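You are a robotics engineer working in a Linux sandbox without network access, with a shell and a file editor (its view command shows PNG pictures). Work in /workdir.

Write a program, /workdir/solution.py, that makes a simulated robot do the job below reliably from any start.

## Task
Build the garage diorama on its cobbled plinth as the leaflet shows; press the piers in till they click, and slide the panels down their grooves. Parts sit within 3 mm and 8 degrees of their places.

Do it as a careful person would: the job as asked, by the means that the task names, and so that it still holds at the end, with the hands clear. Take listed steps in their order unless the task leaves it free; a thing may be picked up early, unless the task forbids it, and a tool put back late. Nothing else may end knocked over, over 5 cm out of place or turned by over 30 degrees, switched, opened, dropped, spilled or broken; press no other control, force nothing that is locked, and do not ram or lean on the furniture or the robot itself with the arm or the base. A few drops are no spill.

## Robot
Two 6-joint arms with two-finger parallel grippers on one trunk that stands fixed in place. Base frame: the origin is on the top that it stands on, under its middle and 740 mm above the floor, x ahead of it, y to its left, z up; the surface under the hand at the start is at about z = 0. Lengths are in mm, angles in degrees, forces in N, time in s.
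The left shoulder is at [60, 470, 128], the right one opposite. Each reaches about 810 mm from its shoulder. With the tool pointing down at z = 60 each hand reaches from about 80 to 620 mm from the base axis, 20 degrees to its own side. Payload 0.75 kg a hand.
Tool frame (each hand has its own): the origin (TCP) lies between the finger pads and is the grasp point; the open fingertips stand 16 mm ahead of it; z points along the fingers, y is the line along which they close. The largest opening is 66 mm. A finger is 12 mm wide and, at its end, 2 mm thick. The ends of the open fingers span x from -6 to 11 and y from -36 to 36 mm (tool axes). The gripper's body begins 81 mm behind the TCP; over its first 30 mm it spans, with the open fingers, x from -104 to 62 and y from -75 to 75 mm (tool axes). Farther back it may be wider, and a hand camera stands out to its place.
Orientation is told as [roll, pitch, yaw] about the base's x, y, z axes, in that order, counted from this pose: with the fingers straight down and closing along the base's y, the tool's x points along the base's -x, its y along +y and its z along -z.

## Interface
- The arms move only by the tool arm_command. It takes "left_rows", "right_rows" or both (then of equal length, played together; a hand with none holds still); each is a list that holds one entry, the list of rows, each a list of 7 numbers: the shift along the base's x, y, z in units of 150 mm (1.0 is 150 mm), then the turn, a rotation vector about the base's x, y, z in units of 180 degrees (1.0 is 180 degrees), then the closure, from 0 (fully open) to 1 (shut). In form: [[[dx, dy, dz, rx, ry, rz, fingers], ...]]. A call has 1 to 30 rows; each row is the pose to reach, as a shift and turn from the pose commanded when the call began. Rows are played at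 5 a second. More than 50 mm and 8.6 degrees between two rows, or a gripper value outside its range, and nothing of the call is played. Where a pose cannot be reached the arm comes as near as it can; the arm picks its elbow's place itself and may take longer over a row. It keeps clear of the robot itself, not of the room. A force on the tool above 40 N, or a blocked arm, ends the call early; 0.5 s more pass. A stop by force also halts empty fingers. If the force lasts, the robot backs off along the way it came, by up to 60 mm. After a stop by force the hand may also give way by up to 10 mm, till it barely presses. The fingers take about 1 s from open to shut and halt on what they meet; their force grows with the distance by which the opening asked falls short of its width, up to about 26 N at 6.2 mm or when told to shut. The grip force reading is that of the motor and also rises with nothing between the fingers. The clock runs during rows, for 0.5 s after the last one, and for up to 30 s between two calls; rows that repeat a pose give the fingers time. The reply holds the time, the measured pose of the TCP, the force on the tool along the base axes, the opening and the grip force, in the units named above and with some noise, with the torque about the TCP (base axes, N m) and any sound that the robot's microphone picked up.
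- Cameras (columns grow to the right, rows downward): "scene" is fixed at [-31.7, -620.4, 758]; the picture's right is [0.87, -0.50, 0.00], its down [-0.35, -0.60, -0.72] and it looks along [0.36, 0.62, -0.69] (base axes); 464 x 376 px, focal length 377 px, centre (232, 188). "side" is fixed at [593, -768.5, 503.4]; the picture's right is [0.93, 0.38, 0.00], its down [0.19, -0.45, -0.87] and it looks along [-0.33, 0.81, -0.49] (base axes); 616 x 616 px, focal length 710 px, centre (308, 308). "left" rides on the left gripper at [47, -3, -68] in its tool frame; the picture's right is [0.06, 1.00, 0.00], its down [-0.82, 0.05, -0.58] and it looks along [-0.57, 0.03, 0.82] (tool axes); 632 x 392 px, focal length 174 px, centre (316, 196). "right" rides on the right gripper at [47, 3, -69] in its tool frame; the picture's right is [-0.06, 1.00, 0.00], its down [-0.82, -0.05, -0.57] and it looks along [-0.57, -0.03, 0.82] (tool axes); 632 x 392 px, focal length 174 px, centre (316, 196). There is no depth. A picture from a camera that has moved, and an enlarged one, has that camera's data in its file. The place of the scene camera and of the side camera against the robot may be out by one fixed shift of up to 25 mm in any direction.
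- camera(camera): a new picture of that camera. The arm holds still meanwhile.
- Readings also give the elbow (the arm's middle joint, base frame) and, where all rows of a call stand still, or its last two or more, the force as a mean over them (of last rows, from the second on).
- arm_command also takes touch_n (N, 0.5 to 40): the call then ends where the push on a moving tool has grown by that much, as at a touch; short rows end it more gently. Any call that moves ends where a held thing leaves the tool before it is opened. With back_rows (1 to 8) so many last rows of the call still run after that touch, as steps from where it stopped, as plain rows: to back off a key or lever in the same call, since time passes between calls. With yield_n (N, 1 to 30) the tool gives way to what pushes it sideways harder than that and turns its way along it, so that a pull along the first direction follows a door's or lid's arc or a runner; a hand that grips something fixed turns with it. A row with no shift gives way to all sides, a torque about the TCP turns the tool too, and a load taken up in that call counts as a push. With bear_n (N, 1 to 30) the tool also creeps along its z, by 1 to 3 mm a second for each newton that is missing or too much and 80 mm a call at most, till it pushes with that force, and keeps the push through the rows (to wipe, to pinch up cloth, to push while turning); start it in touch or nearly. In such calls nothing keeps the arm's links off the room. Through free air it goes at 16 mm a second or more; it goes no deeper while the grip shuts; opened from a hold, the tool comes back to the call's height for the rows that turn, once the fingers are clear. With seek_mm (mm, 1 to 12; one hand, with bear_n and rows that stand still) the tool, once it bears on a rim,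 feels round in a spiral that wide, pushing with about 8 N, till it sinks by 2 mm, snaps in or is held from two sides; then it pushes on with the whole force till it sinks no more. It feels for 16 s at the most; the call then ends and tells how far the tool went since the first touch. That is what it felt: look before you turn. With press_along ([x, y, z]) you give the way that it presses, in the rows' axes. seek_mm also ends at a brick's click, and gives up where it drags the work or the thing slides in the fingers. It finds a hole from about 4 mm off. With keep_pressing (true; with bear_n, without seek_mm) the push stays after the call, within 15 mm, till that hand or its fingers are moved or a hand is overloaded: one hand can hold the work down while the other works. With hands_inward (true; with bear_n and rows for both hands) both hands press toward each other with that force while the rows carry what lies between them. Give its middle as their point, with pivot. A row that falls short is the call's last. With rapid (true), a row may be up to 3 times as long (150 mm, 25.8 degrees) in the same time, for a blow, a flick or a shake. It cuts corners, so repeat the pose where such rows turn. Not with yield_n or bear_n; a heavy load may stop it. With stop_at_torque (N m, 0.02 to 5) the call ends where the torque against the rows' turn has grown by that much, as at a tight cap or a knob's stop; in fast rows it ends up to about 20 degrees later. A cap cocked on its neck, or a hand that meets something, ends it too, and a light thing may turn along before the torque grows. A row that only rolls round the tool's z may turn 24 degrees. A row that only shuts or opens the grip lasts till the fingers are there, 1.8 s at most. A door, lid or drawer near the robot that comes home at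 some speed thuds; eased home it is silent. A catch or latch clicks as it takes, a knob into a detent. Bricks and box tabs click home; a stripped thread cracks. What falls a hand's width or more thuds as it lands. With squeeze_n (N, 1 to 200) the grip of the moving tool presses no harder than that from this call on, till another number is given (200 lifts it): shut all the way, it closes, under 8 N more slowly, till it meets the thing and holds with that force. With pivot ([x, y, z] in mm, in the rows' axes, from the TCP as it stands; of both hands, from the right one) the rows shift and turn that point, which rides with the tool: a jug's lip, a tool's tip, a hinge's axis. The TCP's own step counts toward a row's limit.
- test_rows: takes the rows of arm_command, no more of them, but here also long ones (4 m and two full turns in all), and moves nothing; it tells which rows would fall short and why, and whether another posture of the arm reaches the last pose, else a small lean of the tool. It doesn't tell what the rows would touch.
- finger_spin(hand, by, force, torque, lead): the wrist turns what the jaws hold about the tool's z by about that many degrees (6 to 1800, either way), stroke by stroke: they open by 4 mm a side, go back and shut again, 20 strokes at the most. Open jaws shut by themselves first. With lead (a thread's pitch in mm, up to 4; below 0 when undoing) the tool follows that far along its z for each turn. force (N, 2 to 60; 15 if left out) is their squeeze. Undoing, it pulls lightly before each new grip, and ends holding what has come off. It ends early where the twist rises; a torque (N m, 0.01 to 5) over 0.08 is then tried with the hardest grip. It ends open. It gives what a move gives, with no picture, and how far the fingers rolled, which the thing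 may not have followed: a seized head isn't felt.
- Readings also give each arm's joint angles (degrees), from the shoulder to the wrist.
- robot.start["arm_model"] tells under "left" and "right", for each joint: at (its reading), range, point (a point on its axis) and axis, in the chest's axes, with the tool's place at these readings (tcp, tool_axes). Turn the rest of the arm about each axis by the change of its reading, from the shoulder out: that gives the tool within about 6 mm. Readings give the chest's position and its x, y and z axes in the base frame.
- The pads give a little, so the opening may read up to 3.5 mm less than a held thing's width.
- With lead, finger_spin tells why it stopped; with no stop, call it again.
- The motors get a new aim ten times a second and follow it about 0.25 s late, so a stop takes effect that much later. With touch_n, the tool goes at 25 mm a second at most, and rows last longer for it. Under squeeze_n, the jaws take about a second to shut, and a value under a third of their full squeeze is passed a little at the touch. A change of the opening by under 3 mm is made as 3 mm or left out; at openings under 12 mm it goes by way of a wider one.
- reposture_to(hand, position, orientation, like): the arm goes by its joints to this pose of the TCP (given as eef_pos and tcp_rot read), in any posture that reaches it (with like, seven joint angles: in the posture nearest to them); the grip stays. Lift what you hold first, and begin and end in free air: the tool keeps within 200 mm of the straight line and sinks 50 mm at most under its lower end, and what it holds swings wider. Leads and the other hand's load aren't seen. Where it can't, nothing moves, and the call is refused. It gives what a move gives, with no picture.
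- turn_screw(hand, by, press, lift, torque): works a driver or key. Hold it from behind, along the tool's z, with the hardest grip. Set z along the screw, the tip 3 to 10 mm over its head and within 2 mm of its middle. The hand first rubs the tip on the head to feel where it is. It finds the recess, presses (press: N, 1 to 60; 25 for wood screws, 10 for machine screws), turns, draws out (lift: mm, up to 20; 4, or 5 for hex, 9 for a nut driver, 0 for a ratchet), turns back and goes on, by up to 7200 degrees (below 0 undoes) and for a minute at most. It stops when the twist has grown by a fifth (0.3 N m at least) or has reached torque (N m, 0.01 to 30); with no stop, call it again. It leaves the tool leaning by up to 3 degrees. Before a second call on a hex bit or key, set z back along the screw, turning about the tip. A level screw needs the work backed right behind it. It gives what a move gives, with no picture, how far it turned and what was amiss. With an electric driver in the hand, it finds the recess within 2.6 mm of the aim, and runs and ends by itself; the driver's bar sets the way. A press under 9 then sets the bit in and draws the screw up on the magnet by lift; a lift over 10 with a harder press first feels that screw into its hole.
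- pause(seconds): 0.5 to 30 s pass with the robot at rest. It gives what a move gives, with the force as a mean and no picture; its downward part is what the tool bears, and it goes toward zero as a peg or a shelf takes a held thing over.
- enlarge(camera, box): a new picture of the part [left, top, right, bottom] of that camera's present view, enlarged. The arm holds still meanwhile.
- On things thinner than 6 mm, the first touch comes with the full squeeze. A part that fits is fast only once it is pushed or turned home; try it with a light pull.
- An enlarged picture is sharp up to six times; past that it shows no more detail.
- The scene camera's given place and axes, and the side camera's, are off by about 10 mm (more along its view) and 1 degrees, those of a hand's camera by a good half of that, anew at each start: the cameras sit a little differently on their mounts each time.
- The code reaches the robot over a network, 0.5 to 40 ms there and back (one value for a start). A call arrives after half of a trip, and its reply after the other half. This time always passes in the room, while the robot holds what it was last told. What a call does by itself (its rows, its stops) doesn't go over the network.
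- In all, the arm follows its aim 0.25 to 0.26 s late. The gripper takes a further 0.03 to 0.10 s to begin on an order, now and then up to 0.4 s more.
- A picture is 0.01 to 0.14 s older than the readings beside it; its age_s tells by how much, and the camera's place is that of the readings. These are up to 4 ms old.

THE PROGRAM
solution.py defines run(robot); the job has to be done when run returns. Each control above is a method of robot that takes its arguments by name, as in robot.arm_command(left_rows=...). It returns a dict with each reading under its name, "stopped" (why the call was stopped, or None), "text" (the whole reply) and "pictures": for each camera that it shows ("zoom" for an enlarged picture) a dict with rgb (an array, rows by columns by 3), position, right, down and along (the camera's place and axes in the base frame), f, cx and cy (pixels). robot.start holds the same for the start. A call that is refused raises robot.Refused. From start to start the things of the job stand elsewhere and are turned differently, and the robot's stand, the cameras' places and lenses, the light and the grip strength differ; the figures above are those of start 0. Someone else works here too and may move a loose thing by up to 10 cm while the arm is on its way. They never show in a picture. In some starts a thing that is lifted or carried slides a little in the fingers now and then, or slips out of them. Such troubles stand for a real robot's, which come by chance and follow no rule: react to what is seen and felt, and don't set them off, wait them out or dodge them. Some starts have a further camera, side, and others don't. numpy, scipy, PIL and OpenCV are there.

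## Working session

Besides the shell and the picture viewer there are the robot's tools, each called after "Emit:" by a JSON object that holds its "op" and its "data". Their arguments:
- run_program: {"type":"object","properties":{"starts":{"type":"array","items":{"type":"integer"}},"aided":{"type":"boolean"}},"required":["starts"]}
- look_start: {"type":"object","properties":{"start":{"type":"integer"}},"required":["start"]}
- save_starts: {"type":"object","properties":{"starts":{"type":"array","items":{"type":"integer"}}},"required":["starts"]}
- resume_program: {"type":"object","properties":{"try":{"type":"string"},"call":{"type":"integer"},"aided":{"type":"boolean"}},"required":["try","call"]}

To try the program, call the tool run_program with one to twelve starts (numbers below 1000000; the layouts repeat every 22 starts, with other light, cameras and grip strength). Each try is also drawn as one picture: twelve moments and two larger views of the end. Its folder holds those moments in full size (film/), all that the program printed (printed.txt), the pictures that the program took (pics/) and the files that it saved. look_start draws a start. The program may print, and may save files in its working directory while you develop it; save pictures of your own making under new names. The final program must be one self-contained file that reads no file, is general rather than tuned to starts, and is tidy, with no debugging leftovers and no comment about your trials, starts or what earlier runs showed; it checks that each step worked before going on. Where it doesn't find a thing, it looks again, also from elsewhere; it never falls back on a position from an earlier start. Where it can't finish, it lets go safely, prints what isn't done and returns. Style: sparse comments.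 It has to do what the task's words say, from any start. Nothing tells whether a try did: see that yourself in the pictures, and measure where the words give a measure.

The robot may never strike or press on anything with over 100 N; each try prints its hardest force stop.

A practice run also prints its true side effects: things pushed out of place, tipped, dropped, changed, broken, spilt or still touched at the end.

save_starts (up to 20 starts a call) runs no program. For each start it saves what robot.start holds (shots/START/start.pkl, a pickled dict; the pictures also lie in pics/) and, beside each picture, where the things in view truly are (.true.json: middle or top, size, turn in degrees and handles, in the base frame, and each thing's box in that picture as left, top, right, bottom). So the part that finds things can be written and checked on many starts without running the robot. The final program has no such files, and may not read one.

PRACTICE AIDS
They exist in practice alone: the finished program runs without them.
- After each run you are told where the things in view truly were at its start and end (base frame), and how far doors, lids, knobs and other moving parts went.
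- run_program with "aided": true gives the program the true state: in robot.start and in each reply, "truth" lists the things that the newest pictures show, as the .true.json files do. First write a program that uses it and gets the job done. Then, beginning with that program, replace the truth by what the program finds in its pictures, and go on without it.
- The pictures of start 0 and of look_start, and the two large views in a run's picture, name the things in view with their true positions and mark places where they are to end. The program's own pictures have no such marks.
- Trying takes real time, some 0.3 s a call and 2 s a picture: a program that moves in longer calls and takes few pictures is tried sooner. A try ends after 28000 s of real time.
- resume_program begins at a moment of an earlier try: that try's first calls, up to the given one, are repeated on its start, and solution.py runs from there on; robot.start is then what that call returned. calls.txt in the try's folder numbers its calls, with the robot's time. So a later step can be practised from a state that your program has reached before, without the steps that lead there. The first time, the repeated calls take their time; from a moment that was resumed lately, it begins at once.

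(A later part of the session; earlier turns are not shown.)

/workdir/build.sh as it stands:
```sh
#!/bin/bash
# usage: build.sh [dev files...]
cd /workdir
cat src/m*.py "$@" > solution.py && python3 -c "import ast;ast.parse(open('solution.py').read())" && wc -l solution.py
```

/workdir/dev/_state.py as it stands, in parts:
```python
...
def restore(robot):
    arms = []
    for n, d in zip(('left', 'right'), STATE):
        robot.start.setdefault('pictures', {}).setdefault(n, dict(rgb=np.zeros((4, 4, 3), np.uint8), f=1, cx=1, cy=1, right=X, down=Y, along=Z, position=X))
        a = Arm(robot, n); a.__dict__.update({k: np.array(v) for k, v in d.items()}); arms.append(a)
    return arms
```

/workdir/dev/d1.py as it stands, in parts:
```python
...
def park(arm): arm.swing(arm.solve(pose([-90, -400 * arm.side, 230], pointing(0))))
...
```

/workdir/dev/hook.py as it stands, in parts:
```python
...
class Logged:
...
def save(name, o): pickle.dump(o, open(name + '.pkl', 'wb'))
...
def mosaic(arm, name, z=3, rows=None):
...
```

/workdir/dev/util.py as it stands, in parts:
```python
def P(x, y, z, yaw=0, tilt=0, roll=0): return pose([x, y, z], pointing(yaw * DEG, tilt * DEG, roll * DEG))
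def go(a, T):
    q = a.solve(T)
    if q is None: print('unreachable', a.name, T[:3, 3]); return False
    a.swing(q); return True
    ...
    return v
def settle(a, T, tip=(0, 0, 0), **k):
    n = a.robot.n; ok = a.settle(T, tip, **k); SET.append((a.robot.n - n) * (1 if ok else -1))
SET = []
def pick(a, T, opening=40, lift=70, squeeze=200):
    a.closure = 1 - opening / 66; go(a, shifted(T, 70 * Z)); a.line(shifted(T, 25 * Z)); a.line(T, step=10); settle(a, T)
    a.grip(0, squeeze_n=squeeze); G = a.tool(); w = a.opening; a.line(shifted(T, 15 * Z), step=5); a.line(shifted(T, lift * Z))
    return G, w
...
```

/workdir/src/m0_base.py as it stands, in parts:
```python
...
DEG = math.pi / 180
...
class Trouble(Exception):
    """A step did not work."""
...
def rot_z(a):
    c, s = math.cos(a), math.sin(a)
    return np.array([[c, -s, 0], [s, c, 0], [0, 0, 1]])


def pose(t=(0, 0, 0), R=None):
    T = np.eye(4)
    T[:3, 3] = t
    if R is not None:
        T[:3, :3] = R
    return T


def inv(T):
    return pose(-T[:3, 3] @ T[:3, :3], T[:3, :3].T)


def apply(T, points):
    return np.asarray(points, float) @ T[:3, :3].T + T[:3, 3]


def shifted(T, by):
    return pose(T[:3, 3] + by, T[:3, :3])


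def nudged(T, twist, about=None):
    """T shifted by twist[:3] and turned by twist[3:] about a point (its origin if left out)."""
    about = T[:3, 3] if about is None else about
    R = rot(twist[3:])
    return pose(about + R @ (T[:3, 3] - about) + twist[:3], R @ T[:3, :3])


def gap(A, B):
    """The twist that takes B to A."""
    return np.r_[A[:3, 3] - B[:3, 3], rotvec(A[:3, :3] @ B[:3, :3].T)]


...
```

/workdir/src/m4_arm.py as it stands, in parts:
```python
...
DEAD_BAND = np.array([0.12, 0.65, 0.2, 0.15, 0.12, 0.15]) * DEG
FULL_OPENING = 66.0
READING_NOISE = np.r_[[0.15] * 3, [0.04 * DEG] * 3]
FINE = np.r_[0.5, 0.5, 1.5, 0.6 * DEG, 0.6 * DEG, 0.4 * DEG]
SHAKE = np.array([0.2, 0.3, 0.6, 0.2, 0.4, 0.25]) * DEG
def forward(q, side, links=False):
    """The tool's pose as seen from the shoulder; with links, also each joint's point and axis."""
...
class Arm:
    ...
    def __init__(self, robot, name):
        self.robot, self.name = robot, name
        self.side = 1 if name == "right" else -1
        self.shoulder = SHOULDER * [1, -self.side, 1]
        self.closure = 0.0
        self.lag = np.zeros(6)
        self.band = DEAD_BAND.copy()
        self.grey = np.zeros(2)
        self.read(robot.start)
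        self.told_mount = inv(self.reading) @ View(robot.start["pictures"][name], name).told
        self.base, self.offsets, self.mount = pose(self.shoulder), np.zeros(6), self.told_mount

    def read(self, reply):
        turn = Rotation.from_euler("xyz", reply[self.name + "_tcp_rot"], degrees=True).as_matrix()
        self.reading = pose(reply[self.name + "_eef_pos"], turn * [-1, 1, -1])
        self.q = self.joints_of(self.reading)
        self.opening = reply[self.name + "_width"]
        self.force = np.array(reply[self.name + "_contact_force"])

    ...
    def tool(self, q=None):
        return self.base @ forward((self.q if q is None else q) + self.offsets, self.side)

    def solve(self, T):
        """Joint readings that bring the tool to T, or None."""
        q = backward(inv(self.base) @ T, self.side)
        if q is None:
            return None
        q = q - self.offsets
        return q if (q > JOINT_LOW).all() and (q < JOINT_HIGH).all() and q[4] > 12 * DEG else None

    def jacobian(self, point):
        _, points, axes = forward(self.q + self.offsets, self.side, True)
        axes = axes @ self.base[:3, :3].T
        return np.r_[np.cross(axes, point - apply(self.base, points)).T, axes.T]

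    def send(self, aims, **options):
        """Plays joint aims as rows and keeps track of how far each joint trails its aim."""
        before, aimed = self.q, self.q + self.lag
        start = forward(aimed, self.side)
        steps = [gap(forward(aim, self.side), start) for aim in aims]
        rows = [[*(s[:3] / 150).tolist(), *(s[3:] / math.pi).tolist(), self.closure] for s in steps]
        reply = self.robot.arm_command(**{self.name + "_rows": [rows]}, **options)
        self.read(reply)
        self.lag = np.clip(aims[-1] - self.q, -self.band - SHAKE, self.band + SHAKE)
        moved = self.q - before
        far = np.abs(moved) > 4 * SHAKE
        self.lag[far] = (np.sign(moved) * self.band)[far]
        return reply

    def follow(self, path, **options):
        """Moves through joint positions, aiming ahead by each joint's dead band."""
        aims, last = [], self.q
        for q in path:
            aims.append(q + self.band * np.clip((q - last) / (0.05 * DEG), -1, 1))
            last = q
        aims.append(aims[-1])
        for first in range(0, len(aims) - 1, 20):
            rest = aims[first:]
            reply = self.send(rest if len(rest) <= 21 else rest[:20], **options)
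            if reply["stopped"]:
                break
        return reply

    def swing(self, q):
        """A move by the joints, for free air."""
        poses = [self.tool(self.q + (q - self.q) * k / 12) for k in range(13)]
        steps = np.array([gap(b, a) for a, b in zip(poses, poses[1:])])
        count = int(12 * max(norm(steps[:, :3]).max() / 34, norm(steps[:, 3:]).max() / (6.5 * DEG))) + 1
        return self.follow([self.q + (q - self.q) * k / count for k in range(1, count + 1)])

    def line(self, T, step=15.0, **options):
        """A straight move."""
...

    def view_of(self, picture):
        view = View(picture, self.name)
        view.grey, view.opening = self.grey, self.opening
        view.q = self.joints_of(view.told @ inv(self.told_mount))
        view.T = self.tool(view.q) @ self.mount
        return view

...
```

```bash
cd /workdir
python3 - <<'E'
s=open('src/m4_arm.py').read()
a=s.index('    def send'); b=s.index('    def swing')
s=s[:a]+'''    def send(self, aims, **options):
        """Plays joint aims as rows."""
        start = forward(self.aim, self.side)
        steps = [gap(forward(aim, self.side), start) for aim in aims]
        rows = [[*(s[:3] / 150).tolist(), *(s[3:] / math.pi).tolist(), self.closure] for s in steps]
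        reply = self.robot.arm_command(**{self.name + "_rows": [rows]}, **options)
        self.read(reply)
        self.aim = self.q if reply["stopped"] else aims[-1]
        self.heard |= "heard:" in reply["text"]
        return reply

    def follow(self, path, **options):
        """Moves through joint positions, aiming ahead by each joint's dead band."""
        before = np.vstack([self.q, *path[:-1]])
        lead = DEAD_BAND * np.clip((path - before) / (0.05 * DEG), -1, 1)
        aims = list(path + lead)
        aims.append(aims[-1])
        for first in range(0, len(aims) - 1, 20):
            rest = aims[first:]
            if self.send(rest if len(rest) <= 21 else rest[:20], **options)["stopped"]:
                raise Trouble("the %s arm met something" % self.name)
        trail = self.aim - self.q
        driven = np.abs(path[-1] - before[-3:][0]) > 3 * SHAKE
        self.aim = self.q + np.where(driven, (trail + lead[-1]) / 2, trail)
        self.trim = self.aim - path[-1] - lead[-1]

'''+s[b:]
a=s.index('    def settle'); b=s.index('    def view_of')
s=s[:a]+'''    def miss(self, T, tip):
        now = self.tool()
        return np.r_[apply(T, tip) - apply(now, tip), gap(T, now)[3:]]

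    def step(self, T, tip, rise, gain=0.5, push=0.0, rows=1):
        """One short move: trims the aim toward T's line, rises by so much and pushes down."""
        error = self.miss(T, tip)
        J = self.jacobian(apply(self.tool(), tip))
        self.trim = self.trim + gain * np.linalg.solve(J, error * [1, 1, 0, 1, 1, 1])
        self.trim[1] = -DEAD_BAND[1] * np.clip(rise / 0.5 - 0.4, -1, 1)
        q = self.solve(shifted(T, (rise - error[2]) * Z))
        if q is None:
            raise Trouble("the %s arm cannot reach that far" % self.name)
        aim = q + self.trim - push * J[2] / STIFFNESS
        return self.send([self.aim + (aim - self.aim) * min(1, k / max(rows - 1, 1)) for k in range(1, rows + 1)])

    def settle(self, T, tip=(0, 0, 0), within=FINE, tries=20):
        """Trims the aim until a point of the tool stands at its place."""
        for attempt in range(tries):
            error = self.miss(T, tip)
            if (np.abs(error) < within).all():
                return True
            rise = 0.7 * np.clip(error[2], -6, 6) if abs(error[2]) > 0.7 * within[2] else 0
            self.step(T, tip, rise, 0.6 if attempt < 2 else 0.35)
        return False

    def grip(self, opening, rows=1, **options):
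        self.closure = float(np.clip(1 - opening / FULL_OPENING, 0, 1))
        return self.send([self.aim] * rows, **options)

'''+s[b:]
s=s.replace('''        self.lag = np.zeros(6)
        self.band = DEAD_BAND.copy()
''','''        self.heard = False
''').replace('''        self.read(robot.start)
''','''        self.read(robot.start)
        self.aim, self.trim = self.q, np.zeros(6)
''')
s=s.replace("FULL_OPENING = 66.0","STIFFNESS = np.array([250, 265, 227, 100, 100, 50]) * 1000.0\nFULL_OPENING = 66.0")
open('src/m4_arm.py','w').write(s)
E
cat > dev/d4.py <<'E'
def put(a, H, goal, entry, within, offsets, log):
    W = goal @ inv(H); tip = H[:3, 3]; u = [1, 1, 1, 57.3, 57.3, 57.3]
    a.line(shifted(W, (entry + 14) * Z)); a.line(shifted(W, (entry + 5) * Z), step=5)
    for k, off in enumerate(offsets):
        V = shifted(W, goal[:3, :3] @ [*off, 0]); n = a.robot.n
        a.settle(shifted(V, (entry + 2.2) * Z), tip, within); log.append(('settle', a.robot.n - n, -a.miss(W, tip) * u))
        for i in range(5):
            a.step(V, tip, -3, .35); h = -a.miss(W, tip)[2]; log.append(('down', a.force[2], -a.miss(W, tip) * u))
            if h < entry - 3: return k + 1, W, tip
        a.step(V, tip, 3, .3)
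    return 0, W, tip
def run(robot):
    robot = Logged(robot); L, R = restore(robot); a = L; log = []; u = np.array([1, 1, 1, 57.3, 57.3, 57.3])
    OFF = [(0, 0), (0, 0), (.5, 0), (-.5, 0), (0, .5), (0, -.5), (1, 0), (-1, 0)]
    try:
        for y0, s, tilt, off in ((140, (110, 0), 22, 0), (84, (30, 0), 12, 0), (28, (110, 110), 0, 0), (-28, (30, 110), 0, 1.5)):
            T0 = pose([-112, y0, 5]); T = P(-112, y0 + 1, 75, -90, tilt)
            G, w = pick(a, T, opening=34, lift=110); H = inv(T) @ T0; H[[0, 2], 3] = (inv(G) @ T0)[[0, 2], 3]
            goal = pose([s[0], s[1] + .2, 21]); go(a, shifted(goal @ inv(H), [0, 20, 95])); log.append(('pier', 0, goal[:3, 3]))
            k, W, tip = put(a, H, goal, 8, FINE, OFF, log); a.heard = False
            if off: W = nudged(W, np.r_[0, 0, 0, 0, off / 54, 0], goal[:3, 3])
            for push in (0, 0, 4, 8, 12, 16, 20, 24, 28):
                a.step(W, tip, -2 if not push else -.5, .4, push, 2); log.append(('push %d %s' % (push, a.heard), a.force[2], -a.miss(W, tip) * u))
                if a.heard: break
            a.step(W, tip, 0, .3, 0, 2); log.append(('ease', a.force[2], -a.miss(W, tip) * u))
            print('pier', k, push, a.heard); a.grip(34); a.line(shifted(a.tool(), 60 * Z))
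        go(a, P(50, 85, 125, -90, 0)); mosaic(a, 'after1', 3, 2); go(a, P(70, 40, 125, -90, 10)); mosaic(a, 'after2', 3, 2); print('call', robot.n)
        for T0, T, goal in ((pose([120, 355, 5]), P(120, 355, 74, -90, 15), pose([110, 55.2, 29])), (pose([45, 355, 5]), P(45, 355, 72, -90), pose([30, 55.2, 29])),
                            (pose([45, 228, 5]), P(45, 228, 74, -90, 20), pose([70, .2, 29], rot_z(90 * DEG))), (pose([120, 228, 5]), P(120, 228, 72, -90), pose([70, 110.2, 29], rot_z(90 * DEG)))):
            G, w = pick(a, T, opening=24, lift=110); H = inv(T) @ T0; H[[0, 2], 3] = (inv(G) @ T0)[[0, 2], 3]
            go(a, shifted(goal @ inv(H), [-15, 15, 95])); log.append(('panel', 0, goal[:3, 3]))
            wi = FINE * [.7, 1.4, 1, 1, 1, .6] if abs(goal[0, 0]) > .5 else FINE * [1.4, .7, 1, 1, 1, .6]
            k, W, tip = put(a, H, goal, 68, wi, OFF[:4] * 2 + OFF[-2:], log); print('panel', k)
            if k:
                for i in range(25):
                    h = -a.miss(W, tip)[2]; a.step(W, tip, -min(6, h + 2), .3); log.append(('slide', a.force[2], -a.miss(W, tip) * u))
                    if -a.miss(W, tip)[2] < 1: break
                a.grip(20); a.line(shifted(a.tool(), 60 * Z))
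            else: a.line(shifted(a.tool(), 20 * Z)); go(a, P(-100, 250, 170)); a.line(P(-100, 250, 80)); a.grip(30); a.line(P(-100, 250, 170))
        park(a); print(SET)
    finally:
        save('log', robot.log); open('steps.txt', 'w').write('\n'.join('%s %.1f %s' % l for l in log))
E
./build.sh dev/hook.py dev/d1.py dev/_state.py dev/util.py dev/d4.py
```

```text
646 solution.py
```

Emit:
{"op": "resume_program", "data": {"try": "011_start2", "call": 62}}

```text
start 2: the program crashed; ended at 284 s after 186 calls; force stops 0; side effects: garage rear is still touched; picture: runs/016_start2/film.png
truly, at the start (base frame, mm): long window panel middle [475.0, 370.0, 39.0], turned -90.0 degrees; garage door panel middle [400.0, 370.0, 39.0], turned -90.0 degrees; short window panel middle [475.0, 243.0, 39.0], turned -90.0 degrees; short window panel middle [400.0, 243.0, 39.0], turned -90.0 degrees; low yard panel middle [315.0, 370.0, 23.0], turned -90.0 degrees; low yard panel middle [315.0, 250.0, 23.0], turned -90.0 degrees; slate roof middle [440.0, -290.0, 28.0], turned -90.0 degrees; brick chimney middle [444.0, -387.0, 22.0], turned -87.0 degrees; petrol dispenser middle [325.0, -275.0, 36.0], turned -90.0 degrees; street lantern post middle [325.0, -345.0, 58.0], turned -90.0 degrees; blue oil drum middle [210.0, -357.0, 18.0], turned 131.0 degrees; blue oil drum middle [283.0, -187.0, 18.0], turned -85.0 degrees; tall brick pier middle [243.0, 155.0, 43.0], turned -90.0 degrees; tall brick pier middle [243.0, 99.0, 43.0], turned -90.0 degrees; tall brick pier middle [243.0, 43.0, 43.0], turned -90.0 degrees; tall brick pier middle [243.0, -13.0, 43.0], turned -90.0 degrees
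truly, at the end (base frame, mm): long window panel middle [463.0, 73.0, 197.0], turned -90.0 degrees; garage door panel middle [400.0, 370.0, 39.0], turned -90.0 degrees; short window panel middle [475.0, 243.0, 39.0], turned -90.0 degrees; short window panel middle [400.0, 243.0, 39.0], turned -90.0 degrees; low yard panel middle [315.0, 370.0, 23.0], turned -90.0 degrees; low yard panel middle [315.0, 250.0, 23.0], turned -90.0 degrees; slate roof middle [440.0, -290.0, 28.0], turned -90.0 degrees; brick chimney middle [444.0, -387.0, 22.0], turned -87.0 degrees; petrol dispenser middle [325.0, -275.0, 36.0], turned -90.0 degrees; street lantern post middle [325.0, -345.0, 58.0], turned -90.0 degrees; blue oil drum middle [210.0, -357.0, 18.0], turned 131.0 degrees; blue oil drum middle [283.0, -187.0, 18.0], turned -85.0 degrees; tall brick pier middle [465.0, 15.0, 59.0], turned -90.0 degrees; tall brick pier middle [385.0, 15.0, 59.0], turned -90.0 degrees; tall brick pier middle [465.0, 125.0, 59.0], turned -90.0 degrees; tall brick pier middle [385.0, 125.0, 59.0], turned -90.0 degrees
pier 1 4 True
pier 1 4 True
pier 1 4 True
pier 1 12 True
call 153
Traceback (most recent call last):
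  File "solution.py", line 637, in run
    k, W, tip = put(a, H, goal, 68, wi, OFF[:4] * 2 + OFF[-2:], log); print('panel', k)
                ~~~^^^^^^^^^^^^^^^^^^^^^^^^^^^^^^^^^^^^^^^^^^^^^^^^^
  File "solution.py", line 612, in put
    a.step(V, tip, -3, .35); h = -a.miss(W, tip)[2]; log.append(('down', a.force[2], -a.miss(W, tip) * u))
    ~~~~~~^^^^^^^^^^^^^^^^^
  File "solution.py", line 447, in step
    raise Trouble("the %s arm cannot reach that far" % self.name)
<run_path>.Trouble: the left arm cannot reach that far
```

```bash
cd /workdir && ls && ls src dev runs
```

```text
build.sh
dev
e1.py
e2.py
e3.py
e4.py
e5.py
kin0.py
kinl.py
lib0.py
mont.py
pics
poses6.pkl
runs
shots
solution.py
src
start0
t1.py
t2.py
t3.py
t4.py
t5.py
t6.py
t7.py
t8.py
t9.py
tab.py
v
vis0.py
vis1.py
dev:
_state.py
d1.py
d2.py
d3.py
d4.py
embed.py
g1.py
hook.py
lib.py
t_k.py
t_mat.py
t_mat2.py
t_mount.py
t_res.py
t_srv.py
t_srv2.py
util.py

runs:
002_start1
004_start2
005_start2
006_start2
007_start2
007_start9
008_start9
009_start9
010_start2
010_start9
011_start2
011_start9
012_start2
013_start2
014_start2
015_start2
016_start2

src:
m0_base.py
m2_view.py
m4_arm.py
```

```bash
cd /workdir && cat src/m0_base.py src/m2_view.py
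```

```text
"""Builds the garage diorama with two arms. Lengths are in mm, angles in radians.

All places are measured in the frame of the cutting mat: the origin lies on the table under
its middle and x runs along its short side, away from the robot.
"""
import itertools
import math

import cv2
import numpy as np
from scipy import ndimage
from scipy.optimize import least_squares
from scipy.spatial import ConvexHull
from scipy.spatial.transform import Rotation

DEG = math.pi / 180
X, Y, Z = np.eye(3)


class Trouble(Exception):
    """A step did not work."""


def norm(v):
    return np.linalg.norm(v, axis=-1)


def unit(v):
    v = np.asarray(v, float)
    return v / np.maximum(norm(v), 1e-12)[..., None]


def rot(vector):
    return cv2.Rodrigues(np.asarray(vector, float))[0]


def rotvec(R):
    return Rotation.from_matrix(R).as_rotvec()


def rot_y(a):
    c, s = math.cos(a), math.sin(a)
    return np.array([[c, 0, s], [0, 1, 0], [-s, 0, c]])


def rot_z(a):
    c, s = math.cos(a), math.sin(a)
    return np.array([[c, -s, 0], [s, c, 0], [0, 0, 1]])


def pose(t=(0, 0, 0), R=None):
    T = np.eye(4)
    T[:3, 3] = t
    if R is not None:
        T[:3, :3] = R
    return T


def inv(T):
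    return pose(-T[:3, 3] @ T[:3, :3], T[:3, :3].T)


def apply(T, points):
    return np.asarray(points, float) @ T[:3, :3].T + T[:3, 3]


def shifted(T, by):
    return pose(T[:3, 3] + by, T[:3, :3])


def nudged(T, twist, about=None):
    """T shifted by twist[:3] and turned by twist[3:] about a point (its origin if left out)."""
    about = T[:3, 3] if about is None else about
    R = rot(twist[3:])
    return pose(about + R @ (T[:3, 3] - about) + twist[:3], R @ T[:3, :3])


def gap(A, B):
    """The twist that takes B to A."""
    return np.r_[A[:3, 3] - B[:3, 3], rotvec(A[:3, :3] @ B[:3, :3].T)]


def squared_up(M):
    u, _, vt = np.linalg.svd(np.asarray(M, float))
    return u @ vt


def heading(T):
    return math.atan2(T[1, 0], T[0, 0])


def pointing(yaw, tilt=0.0, roll=0.0):
    """Tool axes: down, camera behind the fingers as seen along yaw, wrist leant back by tilt."""
    return rot_z(yaw) @ rot(X * roll) @ rot_y(math.pi - tilt)


MAT_HALF = np.array([165.0, 430.0])
MAT_TOP = 5.0
GRID = 20.0
GRID_HALF = np.array([150.0, 400.0])


class View:
    """A picture with its camera's place T (camera to mat frame)."""

    def __init__(self, picture, camera):
        self.camera = camera
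        self.rgb = np.ascontiguousarray(picture["rgb"])
        self.f = float(picture["f"])
        self.c = np.array([picture["cx"], picture["cy"]], float) - 0.5
        axes = np.array([picture["right"], picture["down"], picture["along"]], float).T
        self.told = pose(picture["position"], squared_up(axes))
        self.T = self.told.copy()
        self.size = np.array(self.rgb.shape[1::-1])
        self.grey = np.zeros(2)
        self.q = None
        self.opening = None

    def rays(self, uv):
        return np.c_[(np.asarray(uv, float) - self.c) / self.f, np.ones(len(uv))]

    def project(self, points):
        p = (np.asarray(points, float) - self.T[:3, 3]) @ self.T[:3, :3]
        return p[..., :2] / np.maximum(p[..., 2:], 1e-3) * self.f + self.c

    def inside(self, uv, margin=0):
        return ((uv >= margin) & (uv <= self.size - 1 - margin)).all(-1)

    def on_plane(self, uv, z):
        """Where pixels meet the level z, and the sine of the rays' dip."""
        d = unit(self.rays(uv) @ self.T[:3, :3].T)
        dip = np.maximum(-d[:, 2], 1e-3)
        return self.T[:3, 3] + d * ((self.T[2, 3] - z) / dip)[:, None], dip

    def lattice(self, step):
        u, v = np.meshgrid(*(np.arange(step // 2, n, step) for n in self.size))
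        return np.c_[u.ravel(), v.ravel()]

    def tones(self, rgb):
        """Redness and blueness against the mat's colour, and brightness; all logarithmic."""
        log = np.log(np.asarray(rgb, np.float32) + 6)
        return (log[..., 0] - log[..., 1] - self.grey[0], log[..., 2] - log[..., 1] - self.grey[1],
                log.mean(-1))


def mat_colour(views):
    """The commonest colour beside thin bright lines on the table, which is the mat's."""
    tones = []
    for view in views:
        smooth = cv2.medianBlur(view.rgb, 7)
        uv = grid_points(view, smooth.min(2) > 45)[0]
        u, v = np.round(uv[view.on_plane(uv, MAT_TOP)[1] > 0.6]).astype(int).T
        tones.append(np.column_stack(view.tones(smooth[v, u])[:2]) + view.grey)
    tones = np.concatenate(tones)
    tones = tones[tones[:, 1] - tones[:, 0] > -0.25]
    if len(tones) < 200:
        return None
    tones = tones[::len(tones) // 1000 + 1]
    near = norm(tones[:, None] - tones) < 0.04
    return np.median(tones[near[near.sum(1).argmax()]], 0)


def mat_and_wood(view):
    red, blue, light = view.tones(cv2.blur(view.rgb, (5, 5)))
    mat = (np.hypot(red, blue) < 0.085) & (light > 4.1)
    level = np.median(light[mat]) if mat.any() else 4.7
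    mat &= (light > level - 0.55) & (light < level + 0.45)
    wood = (red > 0.17) & (red < 0.45) & (blue < -0.3) & (light > level - 0.1)
    return mat, wood


def grid_points(view, mask):
    """Middles of thin bright lines within the mask, and their normals."""
    image = np.log(view.rgb.astype(np.float32).mean(2) + 8)
    sigma = 1.1
    x = np.arange(-4, 5.0)
    k0 = np.exp(-x * x / 2 / sigma ** 2)
    k0 /= k0.sum()
    k1 = x * k0 / sigma ** 2
    k2 = (x * x / sigma ** 2 - 1) * k0 / sigma ** 2
    k2 -= k2.sum() * k0
    gx, gy, xx, yy, xy = (cv2.sepFilter2D(image, -1, a, b)
                          for a, b in ((k1, k0), (k0, k1), (k2, k0), (k0, k2), (k1, k1)))
    spread = np.hypot((xx - yy) / 2, xy)
    ridge = np.maximum(spread - (xx + yy) / 2, 1e-6)
    valley = cv2.dilate(spread + (xx + yy) / 2, np.ones((7, 7)))
    a, b, total = (cv2.GaussianBlur(ridge * m, (0, 0), 2.5) for m in (yy - xx, -2 * xy, 2 * spread))
    angle = 0.5 * np.arctan2(b, a)
    nx, ny = np.cos(angle), np.sin(angle)
    offset = (gx * nx + gy * ny) / ridge
    good = ((ridge > 0.007) & (np.abs(offset) < 0.55) & (np.hypot(a, b) > 0.75 * total)
            & (valley < ridge + 0.003) & (cv2.erode(mask.astype(np.uint8), np.ones((5, 5))) > 0))
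    good[:4] = good[-4:] = good[:, :4] = good[:, -4:] = False
    v, u = np.nonzero(good)
    normal = np.c_[nx[good], ny[good]]
    return np.c_[u, v] + normal * offset[good][:, None], normal


def snap_to_grid(T, rays, axis, f, scales):
    """Refines a camera's place so that rays meet the nearest grid lines across their axis."""
    index = np.arange(len(rays))
    for scale in scales:
        R, t = T[:3, :3], T[:3, 3]
        d = rays @ R.T
        line = t + d * ((MAT_TOP - t[2]) / d[:, 2:])
        line[index, axis] = np.round((line[index, axis] - GRID_HALF[axis]) / GRID) * GRID + GRID_HALF[axis]
        p = (line - t) @ R
        flat = p[:, :2] / p[:, 2:]
        along = np.eye(3)[1 - axis] @ R
        normal = unit((along[:, :2] - flat * along[:, 2:])[:, ::-1] * [-1, 1])
        miss = f * ((flat - rays[:, :2]) * normal).sum(1)
        g = np.c_[normal, -(normal * flat).sum(1)] * (f / p[:, 2:]) @ R.T
        J = np.c_[-g, np.cross(g, line - t)]
        weight = 1 / (1 + (miss / scale) ** 2) ** 2
        H = (J.T * weight) @ J + np.diag([0.01] * 3 + [10] * 3)
        T = nudged(T, -np.linalg.solve(H, (J.T * weight) @ miss))
    return T, miss, H


def place_by_grid(view, reach=0.12):
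    """The camera's place as the mat's grid gives it, up to whole squares, and its covariance."""
    uv, normal = grid_points(view, mat_and_wood(view)[0])
    spot, dip = view.on_plane(uv, MAT_TOP)
    use = np.flatnonzero((dip > 0.45) & (np.abs(spot[:, :2]) < MAT_HALF + 30).all(1))
    if len(use) < 150:
        return None
    use = use[::len(use) // 2500 + 1]
    rays = view.rays(uv[use])
    planes = unit(np.cross(rays, np.c_[-normal[use, 1], normal[use, 0], np.zeros(len(use))]))
    R = view.T[:3, :3]
    for scale in (reach, 0.7 * reach, 0.05, 0.04, 0.03, 0.03, 0.03):
        world = planes @ R.T
        along = (np.abs(world[:, 1]) < np.abs(world[:, 0])).astype(int)
        miss = world[np.arange(len(world)), along]
        J = np.cross(world, np.eye(3)[along])
        weighted = J.T / (1 + (miss / scale) ** 2) ** 2
        pull = weighted @ miss + 0.5 * rotvec(R @ view.T[:3, :3].T)
        R = rot(-np.linalg.solve(weighted @ J + 0.5 * np.eye(3), pull)) @ R
    keep = np.abs(miss) < 0.06
    rays, axis = rays[keep], 1 - along[keep]
    if min((axis == 0).sum(), (axis == 1).sum()) < 40:
        return None
    heights = (view.T[2, 3] - MAT_TOP) * np.exp(np.linspace(-reach, reach, 49))
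    zoom = view.f / 174
    for lean in ((0, 0, 0), (1, 0, 0), (-1, 0, 0), (0, 1, 0), (0, -1, 0)):
        turned = rot(1.2 * DEG * np.array(lean)) @ R
        d, k = unit(rays[::3] @ turned.T), axis[::3]
        slope = -d[np.arange(len(d)), k] / d[:, 2]
        waves = np.exp(2j * np.pi * heights[:, None] * slope / GRID) * d[:, 2] ** 2
        sums = np.c_[waves[:, k == 0].sum(1), waves[:, k == 1].sum(1)]
        best = np.abs(sums).sum(1).argmax()
        phase = GRID_HALF - np.angle(sums[best]) / (2 * np.pi) * GRID
        xy = phase + np.round((view.T[:2, 3] - phase) / GRID) * GRID
        T, miss, H = snap_to_grid(pose([*xy, MAT_TOP + heights[best]], turned), rays, axis, view.f,
                                  (3 * zoom, 2 * zoom, 1.5 * zoom, zoom, 0.7 * zoom, 0.5, 0.4, 0.4))
        if min((np.abs(miss[axis == k]) < 0.7).mean() for k in (0, 1)) > 0.75:
            return T, np.linalg.inv(H) * 0.6
    return None


def surface_samples(view, step):
    """Table points that look like mat (+1) or like bare wood (-1)."""
    mat, wood = mat_and_wood(view)
    uv = view.lattice(step)
    spot, dip = view.on_plane(uv, MAT_TOP)
    sign = mat[uv[:, 1], uv[:, 0]].astype(int) - wood[uv[:, 1], uv[:, 0]]
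    use = (sign != 0) & (dip > 0.35)
    return spot[use, :2], sign[use]


def find_mat(views):
    """The mat's rough place in the frame that the views are given in."""
    cell, span = 5.0, 1000.0
    n = int(2 * span / cell)
    spots, signs = (np.concatenate(a) for a in zip(*(surface_samples(v, 2) for v in views)))
    best = (-np.inf, None)
    for yaw in np.arange(-40, 41, 2) * DEG:
        index = np.floor((spots @ rot_z(yaw)[:2, :2] + span) / cell).astype(int)
        use = ((index >= 0) & (index < n)).all(1)
        votes = np.zeros((n, n), np.float32)
        np.add.at(votes, tuple(index[use].T), signs[use])
        votes = np.sign(votes)
        window = (2 * MAT_HALF / cell).astype(int)
        score = ndimage.uniform_filter(votes, window, mode="constant")
        ring = ndimage.uniform_filter(votes, window + 16, mode="constant") * np.prod((window + 16) / window)
        score = 2 * score - ring
        i = np.unravel_index(score.argmax(), score.shape)
        if score[i] > best[0]:
            best = (score[i], pose(rot_z(yaw) @ [*(np.array(i) * cell - span), 0], rot_z(yaw)))
    return best[1]


def whole_squares(views):
    """The shift by whole grid squares that best puts the mat's border where the views show it."""
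    spots, signs = (np.concatenate(a) for a in zip(*(surface_samples(v, 3) for v in views)))

    def misfit(shift):
        out = (np.abs(spots + shift) - MAT_HALF).max(1)
        return ((out > 2) & (out < 45) & (signs > 0)).sum() + ((out < -2) & (signs < 0)).sum()

    shifts = [GRID * np.array(s) for s in itertools.product(range(-5, 6), repeat=2)]
    return min(shifts, key=lambda s: misfit(s) + 0.01 * s @ s)
```

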